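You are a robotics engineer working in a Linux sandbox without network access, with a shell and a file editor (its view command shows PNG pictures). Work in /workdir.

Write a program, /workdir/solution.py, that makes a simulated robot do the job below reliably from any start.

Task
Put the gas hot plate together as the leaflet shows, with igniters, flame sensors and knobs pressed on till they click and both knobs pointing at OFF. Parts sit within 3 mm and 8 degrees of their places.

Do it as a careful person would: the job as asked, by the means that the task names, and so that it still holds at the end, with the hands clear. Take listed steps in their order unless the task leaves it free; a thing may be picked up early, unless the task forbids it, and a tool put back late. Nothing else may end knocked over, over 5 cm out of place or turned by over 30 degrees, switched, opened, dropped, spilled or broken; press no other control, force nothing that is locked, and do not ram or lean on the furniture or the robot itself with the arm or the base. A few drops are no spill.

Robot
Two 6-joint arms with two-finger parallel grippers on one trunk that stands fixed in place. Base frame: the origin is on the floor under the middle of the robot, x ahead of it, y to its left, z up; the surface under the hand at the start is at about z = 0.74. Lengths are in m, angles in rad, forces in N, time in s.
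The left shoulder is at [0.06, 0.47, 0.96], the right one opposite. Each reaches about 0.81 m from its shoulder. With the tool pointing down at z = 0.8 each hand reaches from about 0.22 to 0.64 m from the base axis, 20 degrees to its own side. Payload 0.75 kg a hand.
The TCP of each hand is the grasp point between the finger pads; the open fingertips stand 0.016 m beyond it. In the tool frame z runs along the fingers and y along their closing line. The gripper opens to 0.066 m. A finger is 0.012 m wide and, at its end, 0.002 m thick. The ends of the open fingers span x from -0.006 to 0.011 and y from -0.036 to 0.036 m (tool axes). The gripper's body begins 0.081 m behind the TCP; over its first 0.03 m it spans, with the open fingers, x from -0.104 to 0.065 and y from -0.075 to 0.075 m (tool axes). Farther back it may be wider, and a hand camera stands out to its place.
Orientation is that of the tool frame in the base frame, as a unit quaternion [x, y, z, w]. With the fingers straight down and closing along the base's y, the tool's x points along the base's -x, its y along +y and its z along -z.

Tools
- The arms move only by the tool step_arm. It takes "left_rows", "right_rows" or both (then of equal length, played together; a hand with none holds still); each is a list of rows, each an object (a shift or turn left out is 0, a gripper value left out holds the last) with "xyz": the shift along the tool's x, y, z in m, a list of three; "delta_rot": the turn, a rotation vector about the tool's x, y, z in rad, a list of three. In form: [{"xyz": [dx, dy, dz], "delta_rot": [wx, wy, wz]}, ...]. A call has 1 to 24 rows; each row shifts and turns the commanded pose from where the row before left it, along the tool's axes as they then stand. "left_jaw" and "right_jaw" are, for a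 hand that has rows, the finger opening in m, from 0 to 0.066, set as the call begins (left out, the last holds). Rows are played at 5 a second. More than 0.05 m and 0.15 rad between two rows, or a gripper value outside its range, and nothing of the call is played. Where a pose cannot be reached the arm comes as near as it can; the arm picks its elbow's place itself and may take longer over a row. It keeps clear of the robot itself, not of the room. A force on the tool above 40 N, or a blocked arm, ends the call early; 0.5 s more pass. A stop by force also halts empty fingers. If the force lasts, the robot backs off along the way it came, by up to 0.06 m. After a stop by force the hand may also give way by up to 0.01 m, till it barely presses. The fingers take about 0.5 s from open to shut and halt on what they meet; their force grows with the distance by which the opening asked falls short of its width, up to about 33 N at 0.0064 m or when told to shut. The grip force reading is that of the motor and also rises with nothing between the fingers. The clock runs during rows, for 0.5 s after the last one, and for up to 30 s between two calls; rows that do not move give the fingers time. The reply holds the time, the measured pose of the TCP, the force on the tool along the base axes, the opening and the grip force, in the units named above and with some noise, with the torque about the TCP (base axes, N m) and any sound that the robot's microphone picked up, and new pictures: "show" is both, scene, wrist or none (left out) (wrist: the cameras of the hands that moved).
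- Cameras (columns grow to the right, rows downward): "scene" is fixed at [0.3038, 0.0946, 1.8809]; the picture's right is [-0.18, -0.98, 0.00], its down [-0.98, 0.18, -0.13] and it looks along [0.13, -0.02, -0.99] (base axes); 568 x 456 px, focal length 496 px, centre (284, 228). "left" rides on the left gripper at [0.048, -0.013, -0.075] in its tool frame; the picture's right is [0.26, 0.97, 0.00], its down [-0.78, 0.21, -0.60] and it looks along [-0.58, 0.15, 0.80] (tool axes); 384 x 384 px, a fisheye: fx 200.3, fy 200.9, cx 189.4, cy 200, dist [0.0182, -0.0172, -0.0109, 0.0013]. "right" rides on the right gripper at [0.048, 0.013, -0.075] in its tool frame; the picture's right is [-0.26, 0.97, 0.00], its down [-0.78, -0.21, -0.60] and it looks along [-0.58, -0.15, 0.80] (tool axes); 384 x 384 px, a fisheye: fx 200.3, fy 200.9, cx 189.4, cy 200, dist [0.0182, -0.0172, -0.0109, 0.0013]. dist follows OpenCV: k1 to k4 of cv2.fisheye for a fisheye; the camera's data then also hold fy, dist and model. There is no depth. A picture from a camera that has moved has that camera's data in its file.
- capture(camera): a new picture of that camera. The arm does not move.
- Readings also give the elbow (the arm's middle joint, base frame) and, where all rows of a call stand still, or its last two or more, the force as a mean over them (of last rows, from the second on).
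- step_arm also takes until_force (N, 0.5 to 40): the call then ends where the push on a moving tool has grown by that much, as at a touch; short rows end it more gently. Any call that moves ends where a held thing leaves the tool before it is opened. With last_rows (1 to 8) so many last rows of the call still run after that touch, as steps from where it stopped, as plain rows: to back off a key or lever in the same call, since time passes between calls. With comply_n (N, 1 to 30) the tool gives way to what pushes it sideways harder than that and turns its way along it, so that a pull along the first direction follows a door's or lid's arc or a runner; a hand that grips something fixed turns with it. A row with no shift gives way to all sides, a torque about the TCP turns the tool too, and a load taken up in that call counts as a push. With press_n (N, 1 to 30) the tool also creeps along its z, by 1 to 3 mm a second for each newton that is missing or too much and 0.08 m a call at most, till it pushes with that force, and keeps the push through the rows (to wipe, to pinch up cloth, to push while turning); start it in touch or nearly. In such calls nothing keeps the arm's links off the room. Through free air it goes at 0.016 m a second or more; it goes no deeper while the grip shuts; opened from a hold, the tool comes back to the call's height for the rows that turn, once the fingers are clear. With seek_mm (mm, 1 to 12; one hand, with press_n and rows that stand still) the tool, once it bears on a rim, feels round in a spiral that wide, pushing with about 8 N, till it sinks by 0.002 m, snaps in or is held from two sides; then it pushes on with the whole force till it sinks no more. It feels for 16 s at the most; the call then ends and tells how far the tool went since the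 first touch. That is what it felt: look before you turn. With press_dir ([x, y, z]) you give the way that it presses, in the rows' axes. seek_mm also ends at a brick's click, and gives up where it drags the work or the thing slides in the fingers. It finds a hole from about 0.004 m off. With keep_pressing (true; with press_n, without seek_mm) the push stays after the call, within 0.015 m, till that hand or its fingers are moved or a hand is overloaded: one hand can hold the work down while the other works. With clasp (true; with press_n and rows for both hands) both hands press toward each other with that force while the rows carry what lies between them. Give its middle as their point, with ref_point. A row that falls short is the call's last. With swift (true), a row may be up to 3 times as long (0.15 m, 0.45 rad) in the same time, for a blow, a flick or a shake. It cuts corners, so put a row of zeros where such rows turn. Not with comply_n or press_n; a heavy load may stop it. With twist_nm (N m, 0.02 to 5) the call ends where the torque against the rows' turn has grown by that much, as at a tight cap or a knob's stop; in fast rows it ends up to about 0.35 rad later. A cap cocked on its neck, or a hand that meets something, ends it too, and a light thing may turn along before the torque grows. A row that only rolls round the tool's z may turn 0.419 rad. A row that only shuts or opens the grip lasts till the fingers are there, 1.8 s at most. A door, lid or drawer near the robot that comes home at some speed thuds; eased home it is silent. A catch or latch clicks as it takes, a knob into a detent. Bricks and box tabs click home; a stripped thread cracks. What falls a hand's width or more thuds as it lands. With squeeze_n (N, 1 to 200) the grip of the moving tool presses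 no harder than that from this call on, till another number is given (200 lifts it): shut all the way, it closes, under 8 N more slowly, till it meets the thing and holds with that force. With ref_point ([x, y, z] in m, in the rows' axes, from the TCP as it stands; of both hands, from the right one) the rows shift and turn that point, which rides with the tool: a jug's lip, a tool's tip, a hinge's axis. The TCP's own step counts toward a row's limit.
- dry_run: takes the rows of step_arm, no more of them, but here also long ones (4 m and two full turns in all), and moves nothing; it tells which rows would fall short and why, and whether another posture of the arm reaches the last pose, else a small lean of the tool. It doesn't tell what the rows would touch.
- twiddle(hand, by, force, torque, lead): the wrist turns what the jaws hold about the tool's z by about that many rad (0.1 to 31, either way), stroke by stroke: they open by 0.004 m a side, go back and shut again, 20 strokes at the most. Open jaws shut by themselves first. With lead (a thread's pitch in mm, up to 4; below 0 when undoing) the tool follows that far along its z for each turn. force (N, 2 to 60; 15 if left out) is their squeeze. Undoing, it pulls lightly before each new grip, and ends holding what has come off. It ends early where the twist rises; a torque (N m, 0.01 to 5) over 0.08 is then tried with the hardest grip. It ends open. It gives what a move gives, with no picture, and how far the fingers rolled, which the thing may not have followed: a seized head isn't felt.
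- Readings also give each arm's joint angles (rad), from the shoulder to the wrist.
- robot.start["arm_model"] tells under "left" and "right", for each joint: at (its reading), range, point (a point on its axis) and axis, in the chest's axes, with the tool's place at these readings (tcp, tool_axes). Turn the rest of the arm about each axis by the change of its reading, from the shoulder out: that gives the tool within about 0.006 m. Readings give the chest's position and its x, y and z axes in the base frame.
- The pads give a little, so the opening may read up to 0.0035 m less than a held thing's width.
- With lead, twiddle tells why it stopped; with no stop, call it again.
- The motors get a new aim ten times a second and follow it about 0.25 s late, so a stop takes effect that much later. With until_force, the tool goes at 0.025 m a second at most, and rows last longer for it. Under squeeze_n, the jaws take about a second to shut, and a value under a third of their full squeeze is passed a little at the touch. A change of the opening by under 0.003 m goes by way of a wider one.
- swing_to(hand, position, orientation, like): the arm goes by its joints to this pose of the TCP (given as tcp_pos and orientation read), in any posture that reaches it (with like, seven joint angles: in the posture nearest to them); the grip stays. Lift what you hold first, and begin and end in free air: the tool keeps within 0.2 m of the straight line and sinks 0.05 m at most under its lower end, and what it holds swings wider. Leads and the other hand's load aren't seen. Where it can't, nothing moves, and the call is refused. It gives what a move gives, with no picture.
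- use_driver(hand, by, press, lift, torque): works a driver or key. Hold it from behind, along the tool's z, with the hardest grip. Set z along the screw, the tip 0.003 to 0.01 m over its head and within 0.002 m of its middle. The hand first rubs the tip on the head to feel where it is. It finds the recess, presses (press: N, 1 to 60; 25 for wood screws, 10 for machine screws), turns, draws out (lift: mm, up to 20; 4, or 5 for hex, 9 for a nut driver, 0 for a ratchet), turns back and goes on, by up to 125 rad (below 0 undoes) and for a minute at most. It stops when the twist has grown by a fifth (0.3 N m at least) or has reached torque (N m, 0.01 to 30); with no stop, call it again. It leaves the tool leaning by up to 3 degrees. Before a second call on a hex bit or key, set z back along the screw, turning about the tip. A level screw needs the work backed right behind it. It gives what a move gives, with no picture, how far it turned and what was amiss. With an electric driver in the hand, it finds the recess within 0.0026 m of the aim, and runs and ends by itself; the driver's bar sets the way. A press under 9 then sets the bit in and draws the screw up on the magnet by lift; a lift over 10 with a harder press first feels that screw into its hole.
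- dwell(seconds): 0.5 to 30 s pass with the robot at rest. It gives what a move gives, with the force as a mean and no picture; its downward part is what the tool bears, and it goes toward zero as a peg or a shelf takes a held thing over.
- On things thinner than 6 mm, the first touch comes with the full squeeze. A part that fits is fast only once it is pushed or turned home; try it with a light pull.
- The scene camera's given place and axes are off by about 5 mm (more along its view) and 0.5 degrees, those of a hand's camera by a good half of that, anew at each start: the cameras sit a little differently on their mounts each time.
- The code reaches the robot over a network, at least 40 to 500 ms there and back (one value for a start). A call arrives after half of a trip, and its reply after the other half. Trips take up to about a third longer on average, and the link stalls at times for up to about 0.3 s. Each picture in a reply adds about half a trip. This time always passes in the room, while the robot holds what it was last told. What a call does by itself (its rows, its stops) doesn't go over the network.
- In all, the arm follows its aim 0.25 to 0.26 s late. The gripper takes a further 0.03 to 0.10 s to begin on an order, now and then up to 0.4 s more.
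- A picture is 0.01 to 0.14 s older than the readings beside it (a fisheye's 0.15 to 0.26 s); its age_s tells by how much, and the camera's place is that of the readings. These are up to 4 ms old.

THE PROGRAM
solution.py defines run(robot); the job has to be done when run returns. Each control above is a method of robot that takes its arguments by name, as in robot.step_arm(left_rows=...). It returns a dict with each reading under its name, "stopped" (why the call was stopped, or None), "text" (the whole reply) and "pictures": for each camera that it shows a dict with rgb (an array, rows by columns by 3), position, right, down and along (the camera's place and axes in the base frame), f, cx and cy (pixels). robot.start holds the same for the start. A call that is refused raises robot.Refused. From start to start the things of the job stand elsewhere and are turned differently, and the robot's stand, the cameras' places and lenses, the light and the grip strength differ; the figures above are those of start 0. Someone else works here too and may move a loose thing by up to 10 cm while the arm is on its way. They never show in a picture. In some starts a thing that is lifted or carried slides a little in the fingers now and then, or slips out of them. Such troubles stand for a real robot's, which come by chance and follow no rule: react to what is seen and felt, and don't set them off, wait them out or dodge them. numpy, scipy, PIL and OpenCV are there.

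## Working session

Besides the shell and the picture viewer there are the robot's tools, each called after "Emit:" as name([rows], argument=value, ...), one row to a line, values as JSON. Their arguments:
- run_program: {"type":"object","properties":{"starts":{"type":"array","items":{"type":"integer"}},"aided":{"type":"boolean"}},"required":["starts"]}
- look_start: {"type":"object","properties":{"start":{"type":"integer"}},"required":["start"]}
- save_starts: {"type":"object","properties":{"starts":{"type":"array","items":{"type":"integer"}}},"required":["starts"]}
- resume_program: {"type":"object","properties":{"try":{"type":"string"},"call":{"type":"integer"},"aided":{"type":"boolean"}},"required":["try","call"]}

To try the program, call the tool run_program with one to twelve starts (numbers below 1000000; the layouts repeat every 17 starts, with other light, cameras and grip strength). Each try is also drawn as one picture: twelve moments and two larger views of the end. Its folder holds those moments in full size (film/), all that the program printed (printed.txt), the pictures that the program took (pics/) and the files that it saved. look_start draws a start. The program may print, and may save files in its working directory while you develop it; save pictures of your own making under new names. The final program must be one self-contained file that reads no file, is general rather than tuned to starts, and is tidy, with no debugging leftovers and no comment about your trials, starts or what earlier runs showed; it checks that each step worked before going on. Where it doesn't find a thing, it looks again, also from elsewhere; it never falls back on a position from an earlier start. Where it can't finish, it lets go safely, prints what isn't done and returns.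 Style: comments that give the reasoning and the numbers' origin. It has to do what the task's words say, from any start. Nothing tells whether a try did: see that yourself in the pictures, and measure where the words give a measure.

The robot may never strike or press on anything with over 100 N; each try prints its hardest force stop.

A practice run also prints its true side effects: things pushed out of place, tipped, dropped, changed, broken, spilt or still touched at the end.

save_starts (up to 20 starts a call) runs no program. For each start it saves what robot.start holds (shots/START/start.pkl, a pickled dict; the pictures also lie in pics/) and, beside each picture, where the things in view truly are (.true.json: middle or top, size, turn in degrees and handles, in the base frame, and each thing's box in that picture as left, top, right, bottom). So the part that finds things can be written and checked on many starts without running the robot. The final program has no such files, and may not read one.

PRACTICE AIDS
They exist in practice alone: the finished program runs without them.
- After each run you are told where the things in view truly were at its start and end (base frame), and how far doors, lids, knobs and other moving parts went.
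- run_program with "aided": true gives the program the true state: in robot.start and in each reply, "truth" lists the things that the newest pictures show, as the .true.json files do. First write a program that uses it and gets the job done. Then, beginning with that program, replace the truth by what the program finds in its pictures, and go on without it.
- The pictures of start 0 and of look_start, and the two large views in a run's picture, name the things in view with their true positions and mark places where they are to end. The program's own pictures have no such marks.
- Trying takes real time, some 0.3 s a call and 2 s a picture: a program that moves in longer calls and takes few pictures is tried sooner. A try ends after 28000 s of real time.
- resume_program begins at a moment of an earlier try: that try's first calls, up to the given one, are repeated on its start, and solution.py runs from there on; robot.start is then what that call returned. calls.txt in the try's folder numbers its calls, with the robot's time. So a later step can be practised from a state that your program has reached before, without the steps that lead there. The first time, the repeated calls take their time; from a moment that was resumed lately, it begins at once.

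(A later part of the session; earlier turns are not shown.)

```bash
cd /workdir && ls . src dev runs && wc -l src/*.py dev/*.py solution.py && cat src/i_job.py
```

```text
.:
__pycache__
dev
ov.py
ov2.py
pics
runs
shots
solution.py
src
start0
tmp
tr.py

dev:
ba.py
e1.py
e2.py
e3.py
e4.py
e5.py
e6.py
k2.py
kin.py
lib0.py
lib1.py
load.py
m0.py
mk.sh
mlog.py
mont.py
par.py
plansim.py
plot.py
rec.py
shapes.py
sub.py
tools.py
vis.py
x0.py
x1.py
x2.py
x3.py
x4.py
x5.py
x6.py

runs:
002_start9
003_start0
004_start4
005_start1
005_start2
005_start4
006_start4
007_start4
008_start11
008_start2
008_start5
009_start4
010_start4
011_start4
012_start0
012_start1
012_start10
012_start13
012_start16
012_start3
012_start6
012_start7
012_start8
013_start2
014_start2
015_start2
016_start2
016_start5
017_start5
018_start2

src:
a_geom.py
b_solids.py
c1_shapes.py
c2_parts.py
d_fit.py
e_arm.py
f_rig.py
g_find.py
h_plan.py
i_job.py
   105 src/a_geom.py
   141 src/b_solids.py
    62 src/c1_shapes.py
    98 src/c2_parts.py
   188 src/d_fit.py
   241 src/e_arm.py
    87 src/f_rig.py
   186 src/g_find.py
   156 src/h_plan.py
   316 src/i_job.py
    46 dev/ba.py
    30 dev/e1.py
    40 dev/e2.py
    13 dev/e3.py
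    23 dev/e4.py
    20 dev/e5.py
    22 dev/e6.py
    57 dev/k2.py
    35 dev/kin.py
    36 dev/lib0.py
    55 dev/lib1.py
    88 dev/load.py
     1 dev/m0.py
    17 dev/mlog.py
    11 dev/mont.py
    23 dev/par.py
    27 dev/plansim.py
    18 dev/plot.py
    85 dev/rec.py
    15 dev/shapes.py
    12 dev/sub.py
    45 dev/tools.py
   186 dev/vis.py
    40 dev/x0.py
    22 dev/x1.py
    44 dev/x2.py
    47 dev/x3.py
    16 dev/x4.py
    12 dev/x5.py
     7 dev/x6.py
  1666 solution.py
  4339 total


# ---------------------------------------------------------------- the job

class Mishap(Exception):
    """A step didn't work; it can be tried again."""


def insist(worked, trouble):
    if not worked:
        raise Mishap(trouble)


def turned_like(kind, pose, like):
    """Of the poses that look the same as this one, the nearest to another."""
    own = inv(pose) @ like
    angle = np.arctan2(own[1, 0] - own[0, 1], own[0, 0] + own[1, 1])
    return pose @ turn(Z * (angle if kind.round else angle - wrap(angle, 2 * np.pi / len(kind.turns))))


class Grip:
    """A part in the fingers. Its pose in the tool's frame is checked in every picture."""

    # The pads centre the part and square it to themselves; it can only slide and swing between them.
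    FIRM, SLID = spread((0.8, 0.5, 0.8), (2.5, 2.5, 3)), spread((4, 0.7, 4), (3, 9, 3))

    def __init__(self, part, move, guess):
        self.part, self.move, self.guess, self.pose = part, move, guess, guess
        self.cov, self.views, self.failures = self.FIRM, [], 0

    def fit(self, views, guess, cov):
        # The many edge points of a large part err together, so the pads get more say.
        firm = min(1, 0.008 / self.part.kind.radius) ** 2
        return Fit(views, self.part.kind.shape, guess, cov * [1, firm, 1, firm, 1, 1], pivot=PAD)

    def watch(self, view, case):
        """Follows the part; case is the case's pose in the tool's frame."""
        view = copy.copy(view)
        view.pose, view.clear, view.blinds = view.hand.mount, view.lens, [(fingers(view.jaw), EYE), (CASE, case)]
        same = self.fit([view], self.pose, self.FIRM).settle((3, 2, 1.5))
        slid = self.fit([view], self.pose, self.SLID).search().settle()
        # Where contrast is poor, a wrong pose can fit up to about half of the outline.
        if slid.quality > max(same.quality + 0.15, 0.5) and slid.merit > same.merit + 3:
            self.guess, self.pose, self.cov, self.views = self.pose, slid.pose, self.SLID, []
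        self.views.append(view)
        fit = self.fit(self.views[-3:], self.guess, self.cov)
        fit.pose = self.pose
        self.pose = fit.settle((3, 2, 1.5)).pose


class Job:
    # Hand poses for the survey: x, y in the board's frame, roll and tilt. The rolls and the
    # spread of reach let the filter tell the joints' errors apart.
    SURVEY = ((0.02, 0.11, 0, 8), (-0.09, 0.02, 25, 5), (-0.11, 0.19, -25, 0),
              (-0.10, 0.38, -20, 0), (0.09, 0.39, -10, 0), (0.06, 0.25, 30, 6))

    def __init__(self, robot):
        self.robot, self.rig = robot, Rig(robot)
        self.bench, self.arm, self.surveys = Bench(self.rig), None, 0
        self.last_known = None    # the place of a part that has just gone missing

    # ---- moving about

    @staticmethod
    def parking(arm):
        side = np.sign(arm.chain.shoulder[1])
        return frame(pointing(side * 0.35), arm.chain.shoulder * [1, 1, 0] + [0.21, side * 0.08, 1.03])

    def use(self, arm):
        """One arm works at a time; the other waits beside the table."""
        if self.arm not in (None, arm):
            self.arm.travel(self.parking(self.arm), 0.93)
        self.arm = arm
        return arm

    def level(self):
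        """A height that clears everything on the table."""
        held = self.arm.grip and self.arm.grip.part
        return 0.015 + max([CASE_Z + 0.018] + [at(part.pose, part.kind.dots)[:, 2].max()
                                               for part in self.bench.parts if part is not held])

    def shoot(self, point, roll=0.0, tilt=0.0):
        """Takes a picture from a point, or from as near to it as the arm reaches in comfort."""
        arm = self.arm
        out = (point - arm.chain.shoulder) * [1, 1, 0]
        point = point - out * (1 - np.clip(norm(out), 0.25, 0.555 + 0.19 * np.sin(tilt)) / norm(out))
        pose = frame(pointing(arm.heading_to(point) + roll, tilt), point)
        insist(arm.travel(pose, point[2] - 0.02, JAW_OPEN, rest=2, picture=True), 'the way to a view was blocked')
        return arm.reply

    # ---- looking

    def look(self):
        """Learns from the newest picture where the hand, its load and the case are."""
        arm, rig = self.arm, self.rig
        view = rig.view(arm)
        rig.mask_fingers(view)
        if arm.grip:
            insist(arm.holds, 'it left the fingers')
            arm.grip.watch(view, inv(arm.pose) @ rig.case)
            arm.grip.part.pose = arm.pose @ arm.grip.pose
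        parts = [(part.kind.shape, part.pose) for part in self.bench.parts]
        view.has_case = rig.observe(view, CASE, lambda: rig.case, parts) is not None
        rig.observe(view, MAT, lambda: rig.board, [(CASE[:2], rig.case)] + parts)
        view.board = rig.board
        self.bench.follow_case()
        return view

    def overlook(self):
        """Finds board and case in the scene camera's picture, with both hands out of the way."""
        self.use(None)
        rig, view = self.rig, View(self.robot.capture(camera='scene')['pictures']['scene'])
        rig.state[rig.BOARD] = find_rectangle(view, BOARD_Z, BOARD_HALF, GREEN, np.array([0.5, 0]), 0.25)
        rig.state[rig.CASE] = find_rectangle(view, CASE_Z, CASE_HALF, LIGHT, pos(rig.board)[:2], 0.18)
        for thing in (rig.CASE, rig.BOARD):
            rig.forget(thing, [0.008, 0.008, 0.03])
        rig.observe(view, CASE, lambda: rig.case)
        rig.observe(view, MAT, lambda: rig.board, [(CASE, rig.case)])
        self.bench.follow_case()
        view.board = rig.board
        return view

    def survey(self):
        """Each hand pictures its half of the board. That calibrates it and shows the parts.
        A repeated survey looks from other places."""
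        rig, views = self.rig, [self.overlook()]
        aside = rot(Z * 2.4 * self.surveys) @ X * 0.035 * (self.surveys > 0)
        for arm in rig.arms.values():
            self.use(arm)
            side = np.sign(arm.chain.shoulder[1])
            replies = [self.shoot(at(rig.board, [x, side * y, 0.178]) + aside, side * roll * DEG, tilt * DEG)
                       for x, y, roll, tilt in self.SURVEY]
            # In the mean of the pictures, only the fingers stay sharp.
            view = rig.view(arm)
            view.rgb = np.mean([reply['pictures'][arm.side]['rgb'] for reply in replies], 0)
            rig.observe(view, fingers(view.jaw)[:2], lambda: arm.pose)
            for reply in replies:
                arm.note(reply)
                views.append(self.look())
        for view in views:
            view.pose = rig.board @ inv(view.board) @ view.pose
        self.surveys += 1
        self.bench.parts = [part for part in self.bench.parts if part.seat is not None]
        self.bench.find(views)

    def search(self, point):
        """Looks round the place where a part was last known."""
        views = []
        for angle in evenly(3):
            way = rot(Z * (self.arm.heading_to(point) + angle)) @ X
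            self.shoot(np.r_[point[:2], BOARD_Z + 0.178] - 0.06 * way, 0.4 * np.sin(angle))
            views.append(self.look())
        self.bench.find(views, point)

    def judge(self, part, seat, views):
        """Fits a part near its seat. Tells whether it is there, and within 2.3 mm and 5 degrees:
        the task's 3 mm and 8 degrees, less what the fit may err."""
        kind, place = part.kind, self.rig.case @ seat
        others = self.bench.near(part.middle, kind.radius + 0.03, part)
        flat = max((Fit(views, kind.shape, place @ turn(Z * yaw), spread((2.5, 2.5, 0.4), (0.5, 0.5, 4)), others)
                    .search().settle() for yaw in ((0, np.pi) if kind is KNOB else (0,))), key=lambda fit: fit.merit)
        free = Fit(views, kind.shape, part.pose, spread(4, 7), others, part.middle).search().settle()
        fit = free if free.quality > flat.quality + 0.15 else flat
        part.pose = fit.pose
        miss = between(place, turned_like(kind, fit.pose, place))
        return fit.quality > 0.3, norm(miss[:3]) < 2.3 * MM and norm(miss[3:]) < 5 * DEG

    # ---- taking and placing

    def pick(self, part, seat):
        """Looks at the part from above, then from close by, and pinches it."""
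        kind, bench, views = part.kind, self.bench, []
        for _ in range(4):
            move = Planner(bench, part).route(seat)
            self.expect(part, move.arm, 'no hold reaches it')
            arm, before = self.use(move.arm), part.pose
            hover = shift(way_out(move.tool) * 0.045) @ move.tool
            insist(arm.travel(hover, self.level(), move.hold.jaw, rest=2, picture=True), 'the way was blocked')
            views.append(self.look())
            fit = bench.spot(kind, views, part.middle, part)
            self.expect(part, fit.quality > 0.45, 'it is not where it was')
            part.pose = turned_like(kind, fit.pose, before)
            change = between(before, part.pose)
            if norm(change[:3]) < 8 * MM and norm(change[3:]) < 8 * DEG:
                break
        else:
            raise Mishap('its pose stays unclear')
        bench.mishaps.append((arm, move.hold))
        hold = inv(before) @ move.tool
        insist(arm.ease(shift(way_out(move.tool) * 0.016) @ part.pose @ hold, True), 'the hand was stopped')
        views.append(self.look())
        cov = spread((2, 2, 1), (0.5, 0.5, 3)) if lean_of(part.pose) < 3 * DEG else spread(2, 4)
        others = bench.near(part.middle, kind.radius + 0.03, part)
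        fit = Fit(views[-2:], kind.shape, part.pose, cov, others, part.middle).search().settle()
        insist(fit.quality > 0.4, 'it has moved')
        part.pose = fit.pose
        arm.ease(part.pose @ hold)
        miss = between(EYE, shift(-PAD) @ inv(arm.pose) @ part.pose @ hold @ shift(PAD))
        insist(norm(miss[:3]) < 4 * MM, 'the fingers met something')
        arm.play([STILL] * 3, 0)
        # The pads give by up to 3.5 mm.
        if not (arm.holds and -4 * MM < arm.jaw - move.hold.width < 2.5 * MM):
            arm.play([STILL] * 3, move.hold.jaw)
            raise Mishap('the fingers missed it')
        bench.mishaps.pop()
        arm.grip = Grip(part, move, about(miss * [1, 0, 1, 0, 1, 0], PAD) @ inv(move.hold.pose))
        insist(arm.withdraw(0.025, picture=True), 'the lift was stopped')
        self.look()

    def expect(self, part, worked, trouble):
        """Where this fails, the part has to be found anew."""
        if not worked:
            self.bench.dismiss(part)
            self.last_known = part.middle
            raise Mishap(trouble)

    def put(self, seat):
        """Lines the held part up over its place by sight, lowers it and lets go."""
        arm, grip = self.arm, self.arm.grip
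        part, kind = grip.part, grip.part.kind
        spot, tool = Planner(self.bench, part).landing(arm, seat)
        insist(tool is not None, 'there is no place for it')

        def place():
            return self.rig.case @ seat if spot is None else spot

        def goal(rise):
            return shift(Z * rise) @ place() @ chosen @ inv(grip.pose)

        def miss():
            return pos(arm.pose @ grip.pose) - pos(place())

        chosen, rises = inv(place()) @ tool @ grip.pose, kind.rises if spot is None else [5 * MM]
        insist(arm.travel(goal(rises[0] + 0.02), self.level(), rest=2, picture=True), 'the way was cut short')
        if not self.look().has_case and spot is None and grip.failures:
            self.overlook()
            self.use(arm)
            grip.failures -= 1
            raise Mishap('the case is not where it was')
        grip.failures += 1
        for rise in rises:
            for _ in range(3):
                insist(arm.ease(goal(rise + 0.003), True), 'the hand was stopped')
                self.look()
                if norm(miss()[:2]) < 1.2 * MM:
                    break
        arm.clicked = False
        insist(arm.land(goal(0)), 'the hand was stopped')
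        if spot is None and kind.click:
            for force in (10, 18):
                if not arm.clicked and miss()[2] < (4 * MM if force > 10 else np.inf):
                    arm.seek(force)
            insist(arm.clicked, 'it did not click')
        elif spot is None:
            if miss()[2] > 3 * MM and kind.radius < 0.04:
                arm.seek(6)
            insist(miss()[2] < 4 * MM, 'it caught on a rim')
        part.pose = arm.pose @ grip.pose
        self.release()
        view = self.look()
        if spot is None:
            there, right = self.judge(part, seat, [view])
            self.expect(part, there, 'it did not stay')
            insist(right and arm.clicked >= kind.click, 'it does not sit right')
            part.seat = seat

    def release(self):
        arm = self.arm
        jaw, arm.grip = arm.grip.move.hold.jaw, None
        arm.play([STILL] * 3, jaw)
        arm.withdraw(0.035, picture=True)

    def recover(self):
        """Gets clear after a mishap, and notes where a lost part must have fallen."""
        arm = self.arm
        if arm:
            arm.learned[:] = 0
            if arm.grip and not arm.holds:
                self.bench.parts.remove(arm.grip.part)
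                self.last_known, arm.grip = at(arm.pose @ arm.grip.pose, arm.grip.part.kind.middle), None
            arm.withdraw(0.03)

    def advance(self, kind, seat):
        """Takes the next step toward having a part on its seat."""
        point, self.last_known = self.last_known, None
        if self.arm and self.arm.grip:
            self.put(seat)
        elif point is not None:
            self.search(point)
        elif not self.bench.loose(kind):
            self.survey()
        else:
            self.pick(max(self.bench.loose(kind), key=lambda part: at(inv(self.rig.case), part.middle)[1] * seat[1, 3]), seat)

    def mount(self, kind, seat):
        self.bench.mishaps = []
        for _ in range(24):
            if any(part.seat is seat for part in self.bench.parts):
                return
            try:
                self.advance(kind, seat)
            except Mishap as trouble:
                print(f'{kind.name}: {trouble}')
                self.recover()
        raise Mishap(f'the {kind.name} is not on')

    def work(self):
        for arm in self.rig.arms.values():
            arm.swing(arm.joints_for(self.parking(arm)))
        try:
            for kind in LEAFLET_ORDER:
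                for seat in kind.seats:
                    self.mount(kind, seat)
        except Mishap as trouble:
            print(trouble)
        self.use(None)
```

```bash
cd /workdir && cat src/g_find.py dev/rec.py dev/m0.py dev/mk.sh
```

```text
# ---------------------------------------------------------------- finding things

def grid(low, high, pitch, z=0.0):
    x, y = np.meshgrid(np.arange(low[0], high[0], pitch), np.arange(low[1], high[1], pitch), indexing='ij')
    return np.dstack([x, y, np.full_like(x, z)])


def log_colours(view, points):
    """In logarithms, differences between places don't depend on exposure or colour cast."""
    uv = view.project(points)
    return np.log(sample(view.rgb.astype(np.float32), uv) + 8), view.shows(uv)


def beyond(points, pose, half):
    """How far points lie outside a rectangle, seen from above; below zero inside."""
    return (np.abs(at(inv(pose), points)[..., :2]) - half).max(-1)


def floor_under(points, rig):
    return np.select([beyond(points, rig.case, CASE_HALF) < 0, beyond(points, rig.board, BOARD_HALF) < 0],
                     [CASE_Z, BOARD_Z], TABLE_Z)


def find_rectangle(view, z, half, tone, around, reach):
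    """x, y and yaw at which a rectangle's inside has most more of a tone than its outside."""
    pitch = 4 * MM
    points = grid(around - 0.7, around + 0.7, pitch, z)
    image, seen = log_colours(view, points)
    image = image @ TONES[tone]
    image = np.clip(image, *np.percentile(image[seen], (50, 96)))
    image = (image - image.min()) * seen
    near = np.abs(points[..., :2] - around).max(-1) < reach
    offsets, best = grid([-0.48] * 2, [0.481] * 2, pitch), (-np.inf,)
    for yaw in np.arange(-30, 31, 2) * DEG:
        outside = beyond(offsets, turn(Z * yaw), half)
        inner, outer = (-0.03 < outside) & (outside < 0), (0 < outside) & (outside < 0.03)
        score = np.where(near, cv2.filter2D(image, -1, inner / inner.sum() - outer / outer.sum()), -1)
        best = max(best, (score.max(), *points.reshape(-1, 3)[score.argmax(), :2], yaw))
    return np.array(best[1:])


# Brightness, red over green and green over blue, as logarithms of the ratio to the mat's.
COLOUR_AXES = np.array([[1 / 3, 1, 0], [1 / 3, -1, 1], [1 / 3, 0, -1]], np.float32)
COLOURS = {ANY: ((0.2, 0.24, -0.11), (2, 0.12, 0.15)), DARK: ((-0.6, 0.25, -0.12), (0.6, 0.1, 0.12)),
           LIGHT: ((0.65, 0.21, -0.1), (0.35, 0.1, 0.12)), BRASS: ((-0.1, 0.42, 0.68), (0.8, 0.2, 0.35)),
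           COPPER: ((-0.35, 0.52, 0.25), (0.5, 0.2, 0.25))}


class Overview:
    """Views blended into one picture from above, in colours relative to the mat's."""

    PITCH = 2 * MM

    def __init__(self, rig, views, height):
        self.points = at(rig.board, grid((-0.25, -0.60), (0.32, 0.50), self.PITCH))
        floor = floor_under(self.points, rig)
        self.points[..., 2] = np.maximum(floor, BOARD_Z) + height
        total, self.weight = np.zeros(self.points.shape, np.float32), np.full(floor.shape, 1e-6, np.float32)
        for view in views:
            colours, seen = log_colours(view, self.points)
            seen[seen] = unhidden(self.points[seen], pos(view.pose), [(CASE[:2], rig.case)])
            mat = seen & (floor == BOARD_Z)
            if mat.sum() > 500:
                # Near, steep views count most; each fades out toward its borders.
                sight = pos(view.pose) - self.points
                sharpness = view.focal[0] * MM * sight[..., 2] / (sight * sight).sum(-1)
                fade = cv2.distanceTransform(seen.astype(np.uint8), cv2.DIST_L2, 3).clip(0, 8) / 8
                weight = (fade ** 2 * sharpness ** 3 * (1 if view.hand else 0.1)).astype(np.float32)
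                total += (colours - np.median(colours[mat], 0)) * weight[..., None]
                self.weight += weight
        self.image = total / self.weight[..., None]

    def score(self, kind):
        """How well a round patch of the kind's colour stands out on nearly all sides."""
        body, *around = (radius * MM / self.PITCH for radius in kind.radii)
        image = cv2.GaussianBlur(self.image, (0, 0), 0.7) @ COLOUR_AXES
        mean, deviation = COLOURS[kind.tone]
        likely = np.exp(-0.5 * (((image - mean) / deviation) ** 2).sum(-1)) * (self.weight > 1e-4)
        steps = []
        for angle in evenly(16):
            def slid(picture, radius):
                way = np.c_[np.eye(2), radius * np.array([np.cos(angle), np.sin(angle)])]
                return cv2.warpAffine(picture.astype(np.float32), way, picture.shape[1::-1])
            own = slid(image, body)
            step = np.min([np.linalg.norm(own - slid(image, radius), axis=-1) for radius in around], 0)
            steps.append(slid(likely, body) * step / (step + 0.2))
        return np.sort(steps, 0)[2:9].mean(0)


class Part:
    def __init__(self, kind, pose):
        self.kind, self.pose, self.seat = kind, pose, None

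    @property
    def middle(self):
        return at(self.pose, self.kind.middle)


class Bench:
    """What lies where."""

    def __init__(self, rig):
        self.rig, self.parts = rig, []
        self.mishaps = []      # the arms and holds that have failed with the present part
        self.dismissed = []    # the parts that weren't where they were thought to be

    def loose(self, kind):
        return [part for part in self.parts if part.kind is kind and part.seat is None]

    def dismiss(self, part):
        self.parts.remove(part)
        self.dismissed.append(part)

    def follow_case(self):
        for part in self.parts:
            if part.seat is not None:
                part.pose = self.rig.case @ part.seat

    def near(self, point, reach, but=None):
        """The case and the parts that may hide something around a point."""
        case = CASE if beyond(point, self.rig.case, CASE_HALF) < 0 else CASE[:2]
        return [(case, self.rig.case)] + [(part.kind.shape, part.pose) for part in self.parts if part is not but
                                          and norm(part.middle - point) < reach + part.kind.radius]

    def gap_under(self, kind, pose):
        dots = at(pose, kind.dots)
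        return (dots[:, 2] - floor_under(dots, self.rig)).min()

    def lowered(self, kind, axes, point):
        pose = frame(axes, point) @ shift(-kind.middle)
        return shift(-Z * self.gap_under(kind, pose)) @ pose

    def spot(self, kind, views, point, but=None):
        """The best fit near a point, among all the ways in which the kind can lie."""
        views = [view for view in views if view.shows(view.project(point))]
        views = sorted(views, key=lambda view: norm(pos(view.pose) - point) / view.focal[0])[:3]
        if not views:
            return Fit(views, kind.shape, shift(point), np.eye(6))
        others, finalists = self.near(point, kind.radius + 0.03, but), []
        for lean in kind.leans:
            cov = spread((4, 4, 3), (9, 9, 10)) if lean else spread((4, 4, 1.5), (1, 1, 10))
            fits = []
            for toward, yaw in itertools.product(evenly(12 if lean > 1 else 6 if lean else 1), kind.yaws):
                pose = self.lowered(kind, rot(rot(Z * toward) @ Y * lean) @ rot(Z * yaw), point)
                fits.append(Fit(views[:2], kind.shape, pose, cov, others, at(pose, kind.middle)).search(128, 4))
            for fit in sorted(fits, key=lambda fit: -fit.merit)[:3]:
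                fit.views = views
                fit.search().settle()
                fit.merit -= 0.5 * (self.gap_under(kind, fit.pose) / (1.5 * MM)) ** 2 + 3 * (lean > 0)
                finalists.append(fit)
        return max(finalists, key=lambda fit: fit.merit)

    def find(self, views, around=None):
        """Looks for all parts that are missing, the large ones first; if given, around a point."""
        overviews = [Overview(self.rig, views, height * MM) for height in (-4, 8, 20)]
        points = overviews[1].points
        for kind in sorted(LEAFLET_ORDER, key=lambda kind: (kind.tone != BRASS, -kind.radius)):
            missing = len(kind.seats) - sum(part.kind is kind for part in self.parts)
            if not missing:
                continue
            score = np.max([overview.score(kind) for overview in overviews], 0) * self.free(points, kind)
            if around is not None:
                score *= apart(points, around) < 0.13
            for part in self.dismissed:
                score[apart(points, part.middle) < 0.01] *= 0.6 if part.kind is kind else 1
            peaks = (score == ndimage.maximum_filter(score, 11)) & (score > max(0.1, 0.5 * score.max()))
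            order = np.argsort(-score[peaks])[:missing + 2]
            fits = [self.spot(kind, views, point) for point in points[peaks][order]]
            # From afar a pin has little outline, so its colour has to count too.
            for fit, _ in sorted(zip(fits, score[peaks][order]), key=lambda pair: -pair[0].merit - 100 * pair[1]):
                if missing and fit.quality > 0.25 and self.free(at(fit.pose, kind.middle), kind):
                    self.parts.append(Part(kind, fit.pose))
                    missing -= 1

    def free(self, points, kind=None, but=None):
        """Which places are on the table and not taken by a known part. Once something has gone
        astray, it may lie on or in another part, and only what looks like its kind is left out."""
        x, y, _ = np.moveaxis(at(inv(self.rig.board), points), -1, 0)
        free = (x > TABLE_FRONT) & (y < TABLE_LEFT)
        for part in self.parts:
            alike = kind is None or part.kind is kind or part.kind.tone == kind.tone and part.kind is not GRATE
            if part is not but and (alike or not self.dismissed):
                free &= apart(points, part.middle) > part.kind.radius
        return free
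import pickle,time,sys,traceback,io,os
np.set_printoptions(precision=1, suppress=True, linewidth=220)
class Recorder:
    def __init__(s,robot): s.r=robot;s.start=robot.start;s.Refused=robot.Refused;s.log=[];s.notes=[];s.out=open('trace.txt','w');s.job=None
    def __getattr__(s,name):
        def call(**kw):
            reply=getattr(s.r,name)(**kw);d=dict(reply)
            d['pictures']={k:{**p,'rgb':None} for k,p in reply.get('pictures',{}).items()}
            s.log.append((name,kw,d,''))
            e=extra(reply)
            if e: s.say('  !',*[x[:110] for x in e])
            return reply
        return call
    def say(s,*a): print(len(s.log),*a,file=s.out,flush=True)
    def save(s): pickle.dump(({**s.start,'pictures':{}},s.log,s.notes),open('log.pkl','wb'))
def extra(r): return [l for l in r['text'].split('\n') if not l.startswith(('clock','left_','right_','chest','left joints','right joints','taken','stops so far'))]
KINDS={k.name:k for k in LEAFLET_ORDER}
def mmdeg(x): return np.r_[x[:3]*1e3,x[3:]/DEG]
def tilt_of(hold): return np.arctan2(hold.pose[:2,2]@unit(hold.pose[:2,1]@[[0,-1],[1,0]]),-hold.pose[2,2])/DEG
def state(job):
    rig=job.rig;P=job.bench.parts
    def grip(g): return g and dict(part=P.index(g.part) if g.part in P else None,hold=g.part.kind.holds.index(g.move.hold),spot=g.move.spot,guess=g.guess,pose=g.pose,cov=g.cov)
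    return dict(surveys=job.surveys,state=rig.state.copy(),cov=rig.cov.copy(),arm=job.arm and job.arm.side,parts=[(p.kind.name,p.pose,p.seat) for p in P],
        arms={h:dict(aim=a.aim,way=a.way,learned=a.learned.copy(),nominal_mount=a.nominal_mount,adrift=a.adrift,seen_at=a.seen_at,grip=grip(a.grip)) for h,a in rig.arms.items()})
def restore(job,s):
    rig=job.rig;job.surveys=s.get('surveys',1);rig.state[:]=s['state'];rig.cov[:]=s['cov'];job.arm=s['arm'] and rig.arms[s['arm']];job.bench.parts[:]=[]
    for name,pose,seat in s['parts']:
        p=Part(KINDS[name],pose);p.seat=None if seat is None else min(p.kind.seats,key=lambda t:norm(t-seat));job.bench.parts.append(p)
    for h,a in rig.arms.items():
        d=dict(s['arms'][h]);g=d.pop('grip');a.__dict__.update(d);a.grip=None
        if g and g['part'] is not None:
            p=job.bench.parts[g['part']];a.grip=Grip(p,Move(0,a,p.kind.holds[g['hold']],None,g['spot']),g['guess']);a.grip.pose=g['pose'];a.grip.cov=g['cov']
def wrap_method(cls,name,after=None,before=None):
    f=getattr(cls,name)
    def g(self,*a,**k):
        if before: before(self,*a,**k)
        r=f(self,*a,**k)
        if after: after(self,r,*a,**k)
        return r
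    setattr(cls,name,g)
def instrument(rec):
    say=rec.say;Q=[]
    wrap_method(Rig,'observe',lambda s,r,*a,**k:Q.append('-' if r is None else '%.2f'%r.quality))
    def looked(job,v):
        a=job.arm;g=a.grip;i=[i for i,l in enumerate(rec.log) if l[2]['text']==a.reply['text']][-1]+1
        rec.notes.append(('look',i,a.side,v.pose,state(job)));t=''
        if g:
            s=min(g.part.kind.seats,key=lambda s:norm(pos(job.rig.case@s)-pos(g.part.pose)));S=job.rig.case@s if g.move.spot is None else g.move.spot
            d=between(g.move.hold.pose@shift(PAD),inv(g.pose)@shift(PAD))
            t=f"grip {mmdeg(between(EYE,shift(-PAD)@g.pose@g.move.hold.pose@shift(PAD)))} n{len(g.views)} q{g.fit(g.views[-1:],g.pose,spread(.01,.01)).settle((1.5,)).quality:.2f} w{a.jaw*1e3:.1f}"
            if norm(pos(S)-pos(a.pose@g.pose))<.07: t+=f" miss {mmdeg(between(EYE,inv(S)@turned_like(g.part.kind,a.pose@g.pose,S)))}"
        say(f'  look@{i}',*Q[-2:],t);Q.clear()
    wrap_method(Job,'look',looked)
    def spotted(b,f,kind,views,point,but=None):
        if but: say('  spot',kind.name,'q%.2f m%.0f'%(f.quality,f.merit),'lean %.0f'%(lean_of(f.pose)/DEG),mmdeg(between(but.pose,turned_like(kind,f.pose,but.pose))))
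    wrap_method(Bench,'spot',spotted)
    wrap_method(Bench,'find',lambda b,r,*a,**k:say('found',' '.join(f"{p.kind.name[-6:]}{np.rint(at(inv(b.rig.board),p.middle)*1e3).astype(int)}{lean_of(p.pose)/DEG:.0f}" for p in b.parts if p.seat is None)))
    wrap_method(Planner,'route',lambda s,m,*a:say('route',s.part.kind.name,m.arm and m.arm.side,m.hold and 'tilt %.0f'%tilt_of(m.hold),'%.1f'%m.cost,'' if m.spot is None else at(inv(s.rig.board),pos(m.spot))*1e3,'' if m.arm is None else 'q '+str(m.arm.joints_for(m.tool))))
    n=[0]
    def eased(a,r,goal,*_,**k): say('  ease',len(rec.log)-n[0],r,between(goal,a.pose)[:3]*1e3)
    wrap_method(Arm,'ease',eased,lambda *a,**k:n.__setitem__(0,len(rec.log)))
    wrap_method(Arm,'travel',lambda a,r,goal,*_,**k:say('  travel',a.side,r,between(goal,a.pose)[:3]*1e3))
    def missed(a): g=a.grip;return g and min((pos(a.pose@g.pose)-pos(rec.job.rig.case@s) for s in g.part.kind.seats),key=norm)*1e3
    wrap_method(Job,'__init__',lambda j,*a:setattr(rec,'job',j))
    wrap_method(Arm,'land',lambda a,r,goal,*_,**k:say('  land',r,between(goal,a.pose)[:3]*1e3))
    wrap_method(Arm,'seek',lambda a,r,f:say('  seek',f,missed(a)))
    for m in ('survey','search','overlook'): wrap_method(Job,m,None,lambda j,*a,m=m:say(m.upper(),*a))
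    F=[]
    wrap_method(Fit,'settle',lambda f,r,*a,**k:(F.append(f),len(F)>5 and F.pop(0)))
    def inspected(job,f,part,*a,**k):
        f=(f,' '.join('%.2f'%x.quality for x in F[-3 if part.kind is KNOB else -2:]))
        S=job.rig.case@min(part.kind.seats,key=lambda s:norm(pos(job.rig.case@s)-pos(part.pose)))
        say('  judge',part.kind.name,*f,mmdeg(between(EYE,inv(S)@turned_like(part.kind,part.pose,S))))
    wrap_method(Job,'judge',inspected)
    def mounting(job,kind,seat):
        say('=== mount',kind.name,'%.0f'%(seat[1,3]*1e3),'cpu %.0f'%time.process_time(),'clock',job.arm.reply['clock'] if job.arm else '');rec.notes.append(('mount',len(rec.log),state(job)));rec.save()
    wrap_method(Job,'mount',None,mounting)
    init=Mishap.__init__
    def noted(s,*a): say('  MISHAP',*a);init(s,*a)
    Mishap.__init__=noted
def run(robot):
    rec=Recorder(robot);instrument(rec)
    try: main(rec)
    except Exception: traceback.print_exc(file=sys.stdout)
    rec.say('end cpu %.0f'%time.process_time());rec.save()
def main(robot): Job(robot).work()
#!/bin/bash
cd /workdir; cat src/[a-z]*_*.py dev/rec.py "$@" > solution.py; python3 -m py_compile solution.py
```

```bash
cd /workdir && cat src/e_arm.py src/f_rig.py
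```

```text
# ---------------------------------------------------------------- arms

class Chain:
    """An arm's kinematics: waist, shoulder, elbow, forearm roll, wrist pitch, tool roll."""

    REAL = [0, 1, 3, 4, 5, 6]    # the robot lists a seventh joint, which doesn't move

    def __init__(self, start, side):
        model = start['arm_model'][side]
        points = np.array(model['point'])[self.REAL] + start['chest position']
        self.shoulder = points[1]
        self.upper, self.fore = norm(points[2] - points[1]), norm(points[4] - points[2])
        self.hand = norm(np.add(model['tcp'], start['chest position']) - points[4])
        # The upper arm is cranked: it leans forward by this much at a reading of zero.
        self.crank = np.pi - np.arccos(unit(points[1] - points[2]) @ unit(points[4] - points[2]))
        self.crank = model['at'][3] - self.crank
        self.limits = np.array(model['range'])[self.REAL]
        self.signs = np.array([-1, 1, 1, -1, 1, -1]) if side == 'left' else np.ones(6)

    def pose(self, q):
        waist, upper, fore = rot(Z * q[0]), q[1] + self.crank, q[1] + q[2]
        R = waist @ rot(Y * fore) @ rot(Z * q[3]) @ rot(Y * q[4]) @ rot(Z * q[5])
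        wrist = [self.upper * np.sin(upper) + self.fore * np.sin(fore), 0,
                 self.upper * np.cos(upper) + self.fore * np.cos(fore)]
        return frame(R, self.shoulder + waist @ wrist + self.hand * R[:, 2])

    def joints(self, pose, near=None):
        """The elbow-up joints nearest to near, else those with the wrist pitched forward.
        A pose too far off gives the stretched arm."""
        wrist = pos(pose) - self.hand * pose[:3, 2] - self.shoulder
        cos = (wrist @ wrist - self.upper ** 2 - self.fore ** 2) / (2 * self.upper * self.fore)
        elbow, waist = np.arccos(np.clip(cos, -1, 1)), np.arctan2(wrist[1], wrist[0])
        upper = (np.arctan2(np.hypot(wrist[0], wrist[1]), wrist[2])
                 - np.arctan2(self.fore * np.sin(elbow), self.upper + self.fore * np.cos(elbow)))
        W = (rot(Z * waist) @ rot(Y * (upper + elbow))).T @ pose[:3, :3]
        roll, pitch = np.arctan2(W[1, 2], W[0, 2]), np.arccos(np.clip(W[2, 2], -1, 1))
        spin = np.arctan2(W[2, 1], -W[2, 0])
        if near is None:
            near = np.zeros(6)
        elif abs(wrap(roll - near[3])) > np.pi / 2:
            roll, pitch, spin = roll + np.pi, -pitch, spin + np.pi
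        return np.array([waist, upper - self.crank, elbow + self.crank,
                         near[3] + wrap(roll - near[3]), pitch, near[5] + wrap(spin - near[5])])

    def slopes(self, q):
        """How the tool shifts and turns with each joint, a column for each."""
        return np.array([between(self.pose(q), self.pose(q + 1e-6 * joint)) for joint in np.eye(6)]).T / 1e-6

    def loads(self, q):
        """Levers (m) by which the arm's weight bears on each joint."""
        upper, fore = self.upper * np.sin(q[1] + self.crank), self.fore * np.sin(q[1] + q[2])
        hand = self.hand * (np.sin(q[1] + q[2]) * np.cos(q[4]) + np.cos(q[1] + q[2]) * np.sin(q[4]) * np.cos(q[3]))
        return np.array([0, upper + 0.55 * fore + 0.2 * hand, fore + 0.4 * hand, -hand * np.sin(q[3]), hand, 0])


class Arm:
    """Moves one arm along true poses, making up for its errors and its joints' friction."""

    # At rest a joint reads off its aim by LAG[0] + LAG[1] * lever after turning forward, and
    # by LAG[2] + LAG[3] * lever after turning back (rad; fitted to both arms at many postures).
    LAG = np.array([[-2.5, -3, 0, -2.5, -3.7, -3.5], [0, 21, 0, 100, 45, 0],
                    [1, 11, 11, 2.5, 3.9, 2.5], [0, 94, 0, 60, 35, 0]]) * 1e-3

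    STIFFNESS = np.array([43, 265, 227, 10, 37, 10])    # N m per rad, from pushes on the table

    def __init__(self, robot, side, errors):
        self.robot, self.side, self.chain = robot, side, Chain(robot.start, side)
        self.errors = errors           # joint zeros, base, camera mount, sag, the rest: see Rig
        self.note(robot.start)
        self.aim = self.read           # the pose that the rows have commanded so far
        self.adrift = True             # whether that is known only roughly
        self.nominal_mount = inv(self.read) @ View(robot.start['pictures'][side]).read
        self.way = np.ones(6)          # 1 where a joint last turned forward, else -1
        self.learned = np.zeros((2, 6))
        self.clicked = False
        self.seen_at = self.q          # the joints at the last picture
        self.grip = None               # what it holds, and how

    def note(self, reply):
        self.reply = reply
        self.read = frame(Rotation.from_quat(reply[self.side + '_orientation']).as_matrix(),
                          reply[self.side + '_tcp_pos'])
        coarse = np.array(reply[self.side + '_joint angles'])[Chain.REAL] * self.chain.signs
        self.q = self.chain.joints(self.read, coarse)
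        self.jaw = reply[self.side + '_gripper_width']

    def slack(self, q):
        return self.errors[:6] + np.r_[0, self.errors[18:20], 0, 0, 0] * self.chain.loads(q)

    def pose_at(self, q):
        pose = about(self.errors[6:12], self.chain.shoulder) @ self.chain.pose(q + self.slack(q))
        return moved(pose, self.errors[20:])

    def joints_for(self, pose, near=None):
        pose = inv(about(self.errors[6:12], self.chain.shoulder)) @ moved(pose, -self.errors[20:])
        q = self.chain.joints(pose, near)
        return q - self.slack(q)

    @property
    def pose(self):
        return self.pose_at(self.q)

    @property
    def holds(self):
        """Whether the shut fingers have anything between them; the ring's wall reads 1.8 mm."""
        return self.jaw > 0.8 * MM

    @property
    def mount(self):
        return moved(self.nominal_mount, self.errors[12:18])

    def lag(self, q):
        forward, back = self.LAG[::2] + self.LAG[1::2] * self.chain.loads(q) + self.learned
        return np.where(self.way > 0, forward, back)

    def rows_to(self, aim):
        """Rows that take the commanded pose there, within a row's 0.05 m and 0.15 rad."""
        begin, change = self.aim, between(self.aim, aim)
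        count = int(max(norm(change[:3]) / 0.048, norm(change[3:]) / 0.145)) + 1
        rows = []
        for k in range(1, count + 1):
            last, self.aim = self.aim, moved(begin, change * k / count)
            step = inv(last) @ self.aim
            rows.append({'xyz': pos(step).tolist(), 'delta_rot': rvec(step).tolist()})
        return rows

    def play(self, rows, jaw=None, picture=False, **options):
        """Plays rows and tells whether all of them ran."""
        if jaw is not None:
            options[self.side + '_jaw'] = float(np.clip(jaw, 0, JAW_OPEN))
        for first in range(0, len(rows), 24):
            show = 'wrist' if picture and first + 24 >= len(rows) else 'none'
            options[self.side + '_rows'] = rows[first:first + 24]
            self.note(self.robot.step_arm(show=show, **options))
            for sound in re.findall('snap|click|pop', self.reply.get('heard', '')):
                self.clicked = sound != 'pop'
            if self.reply['stopped'] or 'out of reach' in self.reply['text']:
                # The rows no longer tell where the command stands; it is near the reading.
                self.aim, self.adrift = self.read, True
                return False
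        return True

    def swing(self, q):
        """Goes to these joints in free air. Unlike rows, this sets the command outright."""
        aim = self.chain.pose(q - self.lag(q))
        like = np.insert(q * self.chain.signs, 2, 0).tolist()
        try:
            self.note(self.robot.swing_to(hand=self.side, position=pos(aim).tolist(), like=like,
                                          orientation=Rotation.from_matrix(aim[:3, :3]).as_quat().tolist()))
        except self.robot.Refused:
            return
        self.adrift = bool(self.reply['stopped'])
        self.aim = self.read if self.adrift else aim

    def follow(self, path, rest=0, **options):
        """Goes through joint positions, one for each row, and rests for some rows."""
        rows, last = [], self.q
        for q in path:
            self.way = np.where(np.abs(q - last) > 0.0005, np.sign(q - last), self.way)
            rows += self.rows_to(self.chain.pose(q - self.lag(q)))
            last = q
        done = self.play(rows + [STILL] * rest, **options)
        if done and rest:
            miss = np.clip(self.q - last, -0.015, 0.015)
            self.learned = (self.learned + miss * (0.45 + 0.25 * np.outer([1, -1], self.way))).clip(-0.025, 0.025)
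        return done

    def line(self, poses, step=0.03, begin=None):
        """Joint positions along straight lines through poses."""
        path = [self.q if begin is None else begin]
        for pose in poses:
            here = self.pose_at(path[-1])
            change = between(here, pose)
            count = int(max(norm(change[:3]) / step, norm(change[3:]) / (4 * step))) + 1
            for k in range(1, count + 1):
                path.append(self.joints_for(moved(here, change * k / count), path[-1]))
        return path[1:]

    def travel(self, goal, level, jaw=None, **options):
        """Up, across by the joints and down to the goal; hand and load pass above the level."""
        dots = np.vstack([solid.corners for solid in fingers(JAW_OPEN) + BODY])
        if self.grip:
            dots = np.vstack([dots, at(self.grip.pose, self.grip.part.kind.dots)])

        def raised(pose):
            return shift(Z * max(0, level - at(pose, dots)[:, 2].min())) @ pose

        path = self.line([raised(self.pose)], 0.04)
        if self.adrift:
            self.follow(path)
            self.swing(path[-1])
            path = [self.q]
        first, last = path[-1], self.joints_for(raised(goal))
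        count = int(np.abs((last - first) * [1, 1, 1, 0.7, 0.7, 0.7]).max() / 0.08) + 1
        for q in np.linspace(first, last, count + 1)[1:-1]:
            path.append(self.joints_for(raised(self.pose_at(q)), q))
        return self.follow(path + [last] + self.line([goal], 0.02, last), jaw=jaw, **options)

    def creep(self, goal, step):
        """Joint positions for a short move. The shoulder's friction is worth 25 mm of command,
        so it isn't turned back for a trifle: the other joints stand in for it."""
        q = self.joints_for(goal, self.q)
        back = self.q[1] - q[1]
        if 0 < back < 0.012:
            slopes = self.chain.slopes(q) / np.array([0.3 * MM, 0.3 * MM, MM, DEG, DEG, DEG])[:, None]
            q += back * np.insert(np.linalg.lstsq(np.delete(slopes, 1, 1), -slopes[:, 1], rcond=None)[0], 1, 1)
        return list(np.linspace(self.q, q, 2 + int(norm(pos(goal) - pos(self.pose)) / step))[1:])

    def ease(self, goal, picture=False):
        """A short, slow move. Each one scatters by about half a millimetre, so it tries again."""
        for _ in range(4):
            if not self.follow(self.creep(goal, 0.008), rest=2):
                return False
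            if norm((pos(goal) - pos(self.pose)) * [1, 1, 0.5]) < 0.8 * MM:
                break
        return not picture or self.play([STILL], picture=True)

    def land(self, goal):
        """Sinks to the goal, aims so far beyond it that the soft joints push with 2 N, and
        takes the push back, so that the hand stays put when it lets go."""
        path = self.creep(goal, 0.003)
        self.follow(path + [path[-1] - 2 * self.chain.slopes(path[-1])[2] / self.STIFFNESS] * 3)
        return self.follow([self.q] * 2)

    def seek(self, force):
        """Feels round for the hole that lies below and pushes the part home."""
        self.play([STILL] * 2, press_n=force, press_dir=(-self.read[2, :3]).tolist(), seek_mm=4)
        self.aim, self.adrift = self.read, True

    def withdraw(self, distance, **options):
        """Goes straight up with a load, else out along the open fingers."""
        way = Z if self.grip else way_out(self.pose)
        return self.follow(self.line([shift(way * distance) @ self.pose], 0.007), rest=2, **options)

    def heading_to(self, point):
        return np.arctan2(*(point - self.chain.shoulder)[1::-1])


STILL = {'xyz': [0, 0, 0]}


# ---------------------------------------------------------------- calibration

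class Rig:
    """A Kalman filter for the arms' and cameras' errors and the places of case and board.

    Every picture is fitted to the outlines of the case, the mat and the fingers. Fixed joint
    zeros, base pose, camera mount and sag then explain the readings to about 1 mm; what is
    left goes into a shift of the hand that fades as the arm moves on.
    """

    ARMS = {'left': slice(0, 26), 'right': slice(26, 52)}
    SCENE, CASE, BOARD = slice(52, 58), slice(58, 61), slice(61, 64)
    REST = np.array([0.8 * MM] * 3 + [0.17 * DEG] * 3)

    def __init__(self, robot):
        self.robot, self.state = robot, np.zeros(64)
        # The task gives 2 to 6 degrees for the hands and 5 mm and 0.5 degrees for the cameras.
        arm = np.r_[[0.02] * 3, [0.045] * 3, [0.005] * 3, [0.008] * 3, [0.0035] * 3, [0.004] * 3,
                    0.03, 0.03, self.REST]
        self.cov = np.diag(np.r_[arm, arm, 0.005, 0.005, 0.015, [0.009] * 3, np.ones(6)] ** 2)
        self.arms = {side: Arm(robot, side, self.state[part]) for side, part in self.ARMS.items()}

    def forget(self, part, deviations):
        self.cov[part, :] = self.cov[:, part] = 0
        self.cov[part, part] = np.diag(np.square(deviations))

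    @property
    def case(self):
        x, y, yaw = self.state[self.CASE]
        return frame(rot(Z * yaw), (x, y, CASE_Z))

    @property
    def board(self):
        x, y, yaw = self.state[self.BOARD]
        return frame(rot(Z * yaw), (x, y, BOARD_Z))

    def camera(self, view):
        if view.hand is None:
            return moved(view.read, self.state[self.SCENE])
        return view.hand.pose_at(view.q) @ view.hand.mount

    def observe(self, view, shape, place, others=(), least=0.45, pixels=25):
        """Fits a shape that stands at place() and learns from the fit if it is good."""
        view.pose, guess = self.camera(view), place()
        slopes = np.zeros((6, len(self.state)))
        for i, value in enumerate(self.state.copy()):
            self.state[i] += 1e-6
            change = view.pose @ inv(self.camera(view)) @ place() @ inv(guess)
            self.state[i] = value
            slopes[:, i] = between(view.pose, change @ view.pose) / 1e-6
        cov = slopes @ self.cov @ slopes.T + spread(0.02, 0.01)
        fit = Fit([view], shape, guess, cov, others, pos(view.pose))
        doubt = fit.doubt()
        if doubt > 1.5:
            fit.search()
        fit.settle((3, 2, 1.5))
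        if fit.quality < least or fit.support < pixels:
            return None
        gain = self.cov @ slopes.T @ np.linalg.inv(cov)
        self.state += gain @ fit.offset()
        self.cov -= gain @ (cov - np.linalg.inv(fit.information)) @ gain.T
        view.pose = self.camera(view)
        return fit

    def view(self, arm):
        """The arm's newest picture, at the camera pose that the filter expects."""
        view = View(arm.reply['pictures'][arm.side])
        view.hand, view.q, view.jaw = arm, arm.q, arm.jaw
        rest = slice(self.ARMS[arm.side].stop - 6, self.ARMS[arm.side].stop)
        kept, arm.seen_at = 0.9 * np.exp(-norm(arm.q - arm.seen_at) / 0.8), arm.q
        self.state[rest] *= kept
        self.cov[rest] *= kept
        self.cov[:, rest] *= kept
        self.cov[rest, rest] += np.diag(self.REST ** 2) * (1 - kept ** 2)
        view.pose = self.camera(view)
        return view

    def mask_fingers(self, view):
        mask, t = np.zeros(view.clear.shape, np.uint8), np.linspace(0, 1, 7)[:, None, None, None]
        for solid in fingers(view.jaw):
            chords = (solid.corners[:, None] * t + solid.corners * (1 - t)).reshape(-1, 3)
            uv = view.pixels(at(inv(view.hand.mount), chords))
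            cv2.fillConvexPoly(mask, cv2.convexHull(np.rint(uv).astype(np.int32)), 1)
        view.clear &= cv2.dilate(mask, np.ones((5, 5), np.uint8)) == 0
        view.clear[368:] = False    # the gripper's body
```

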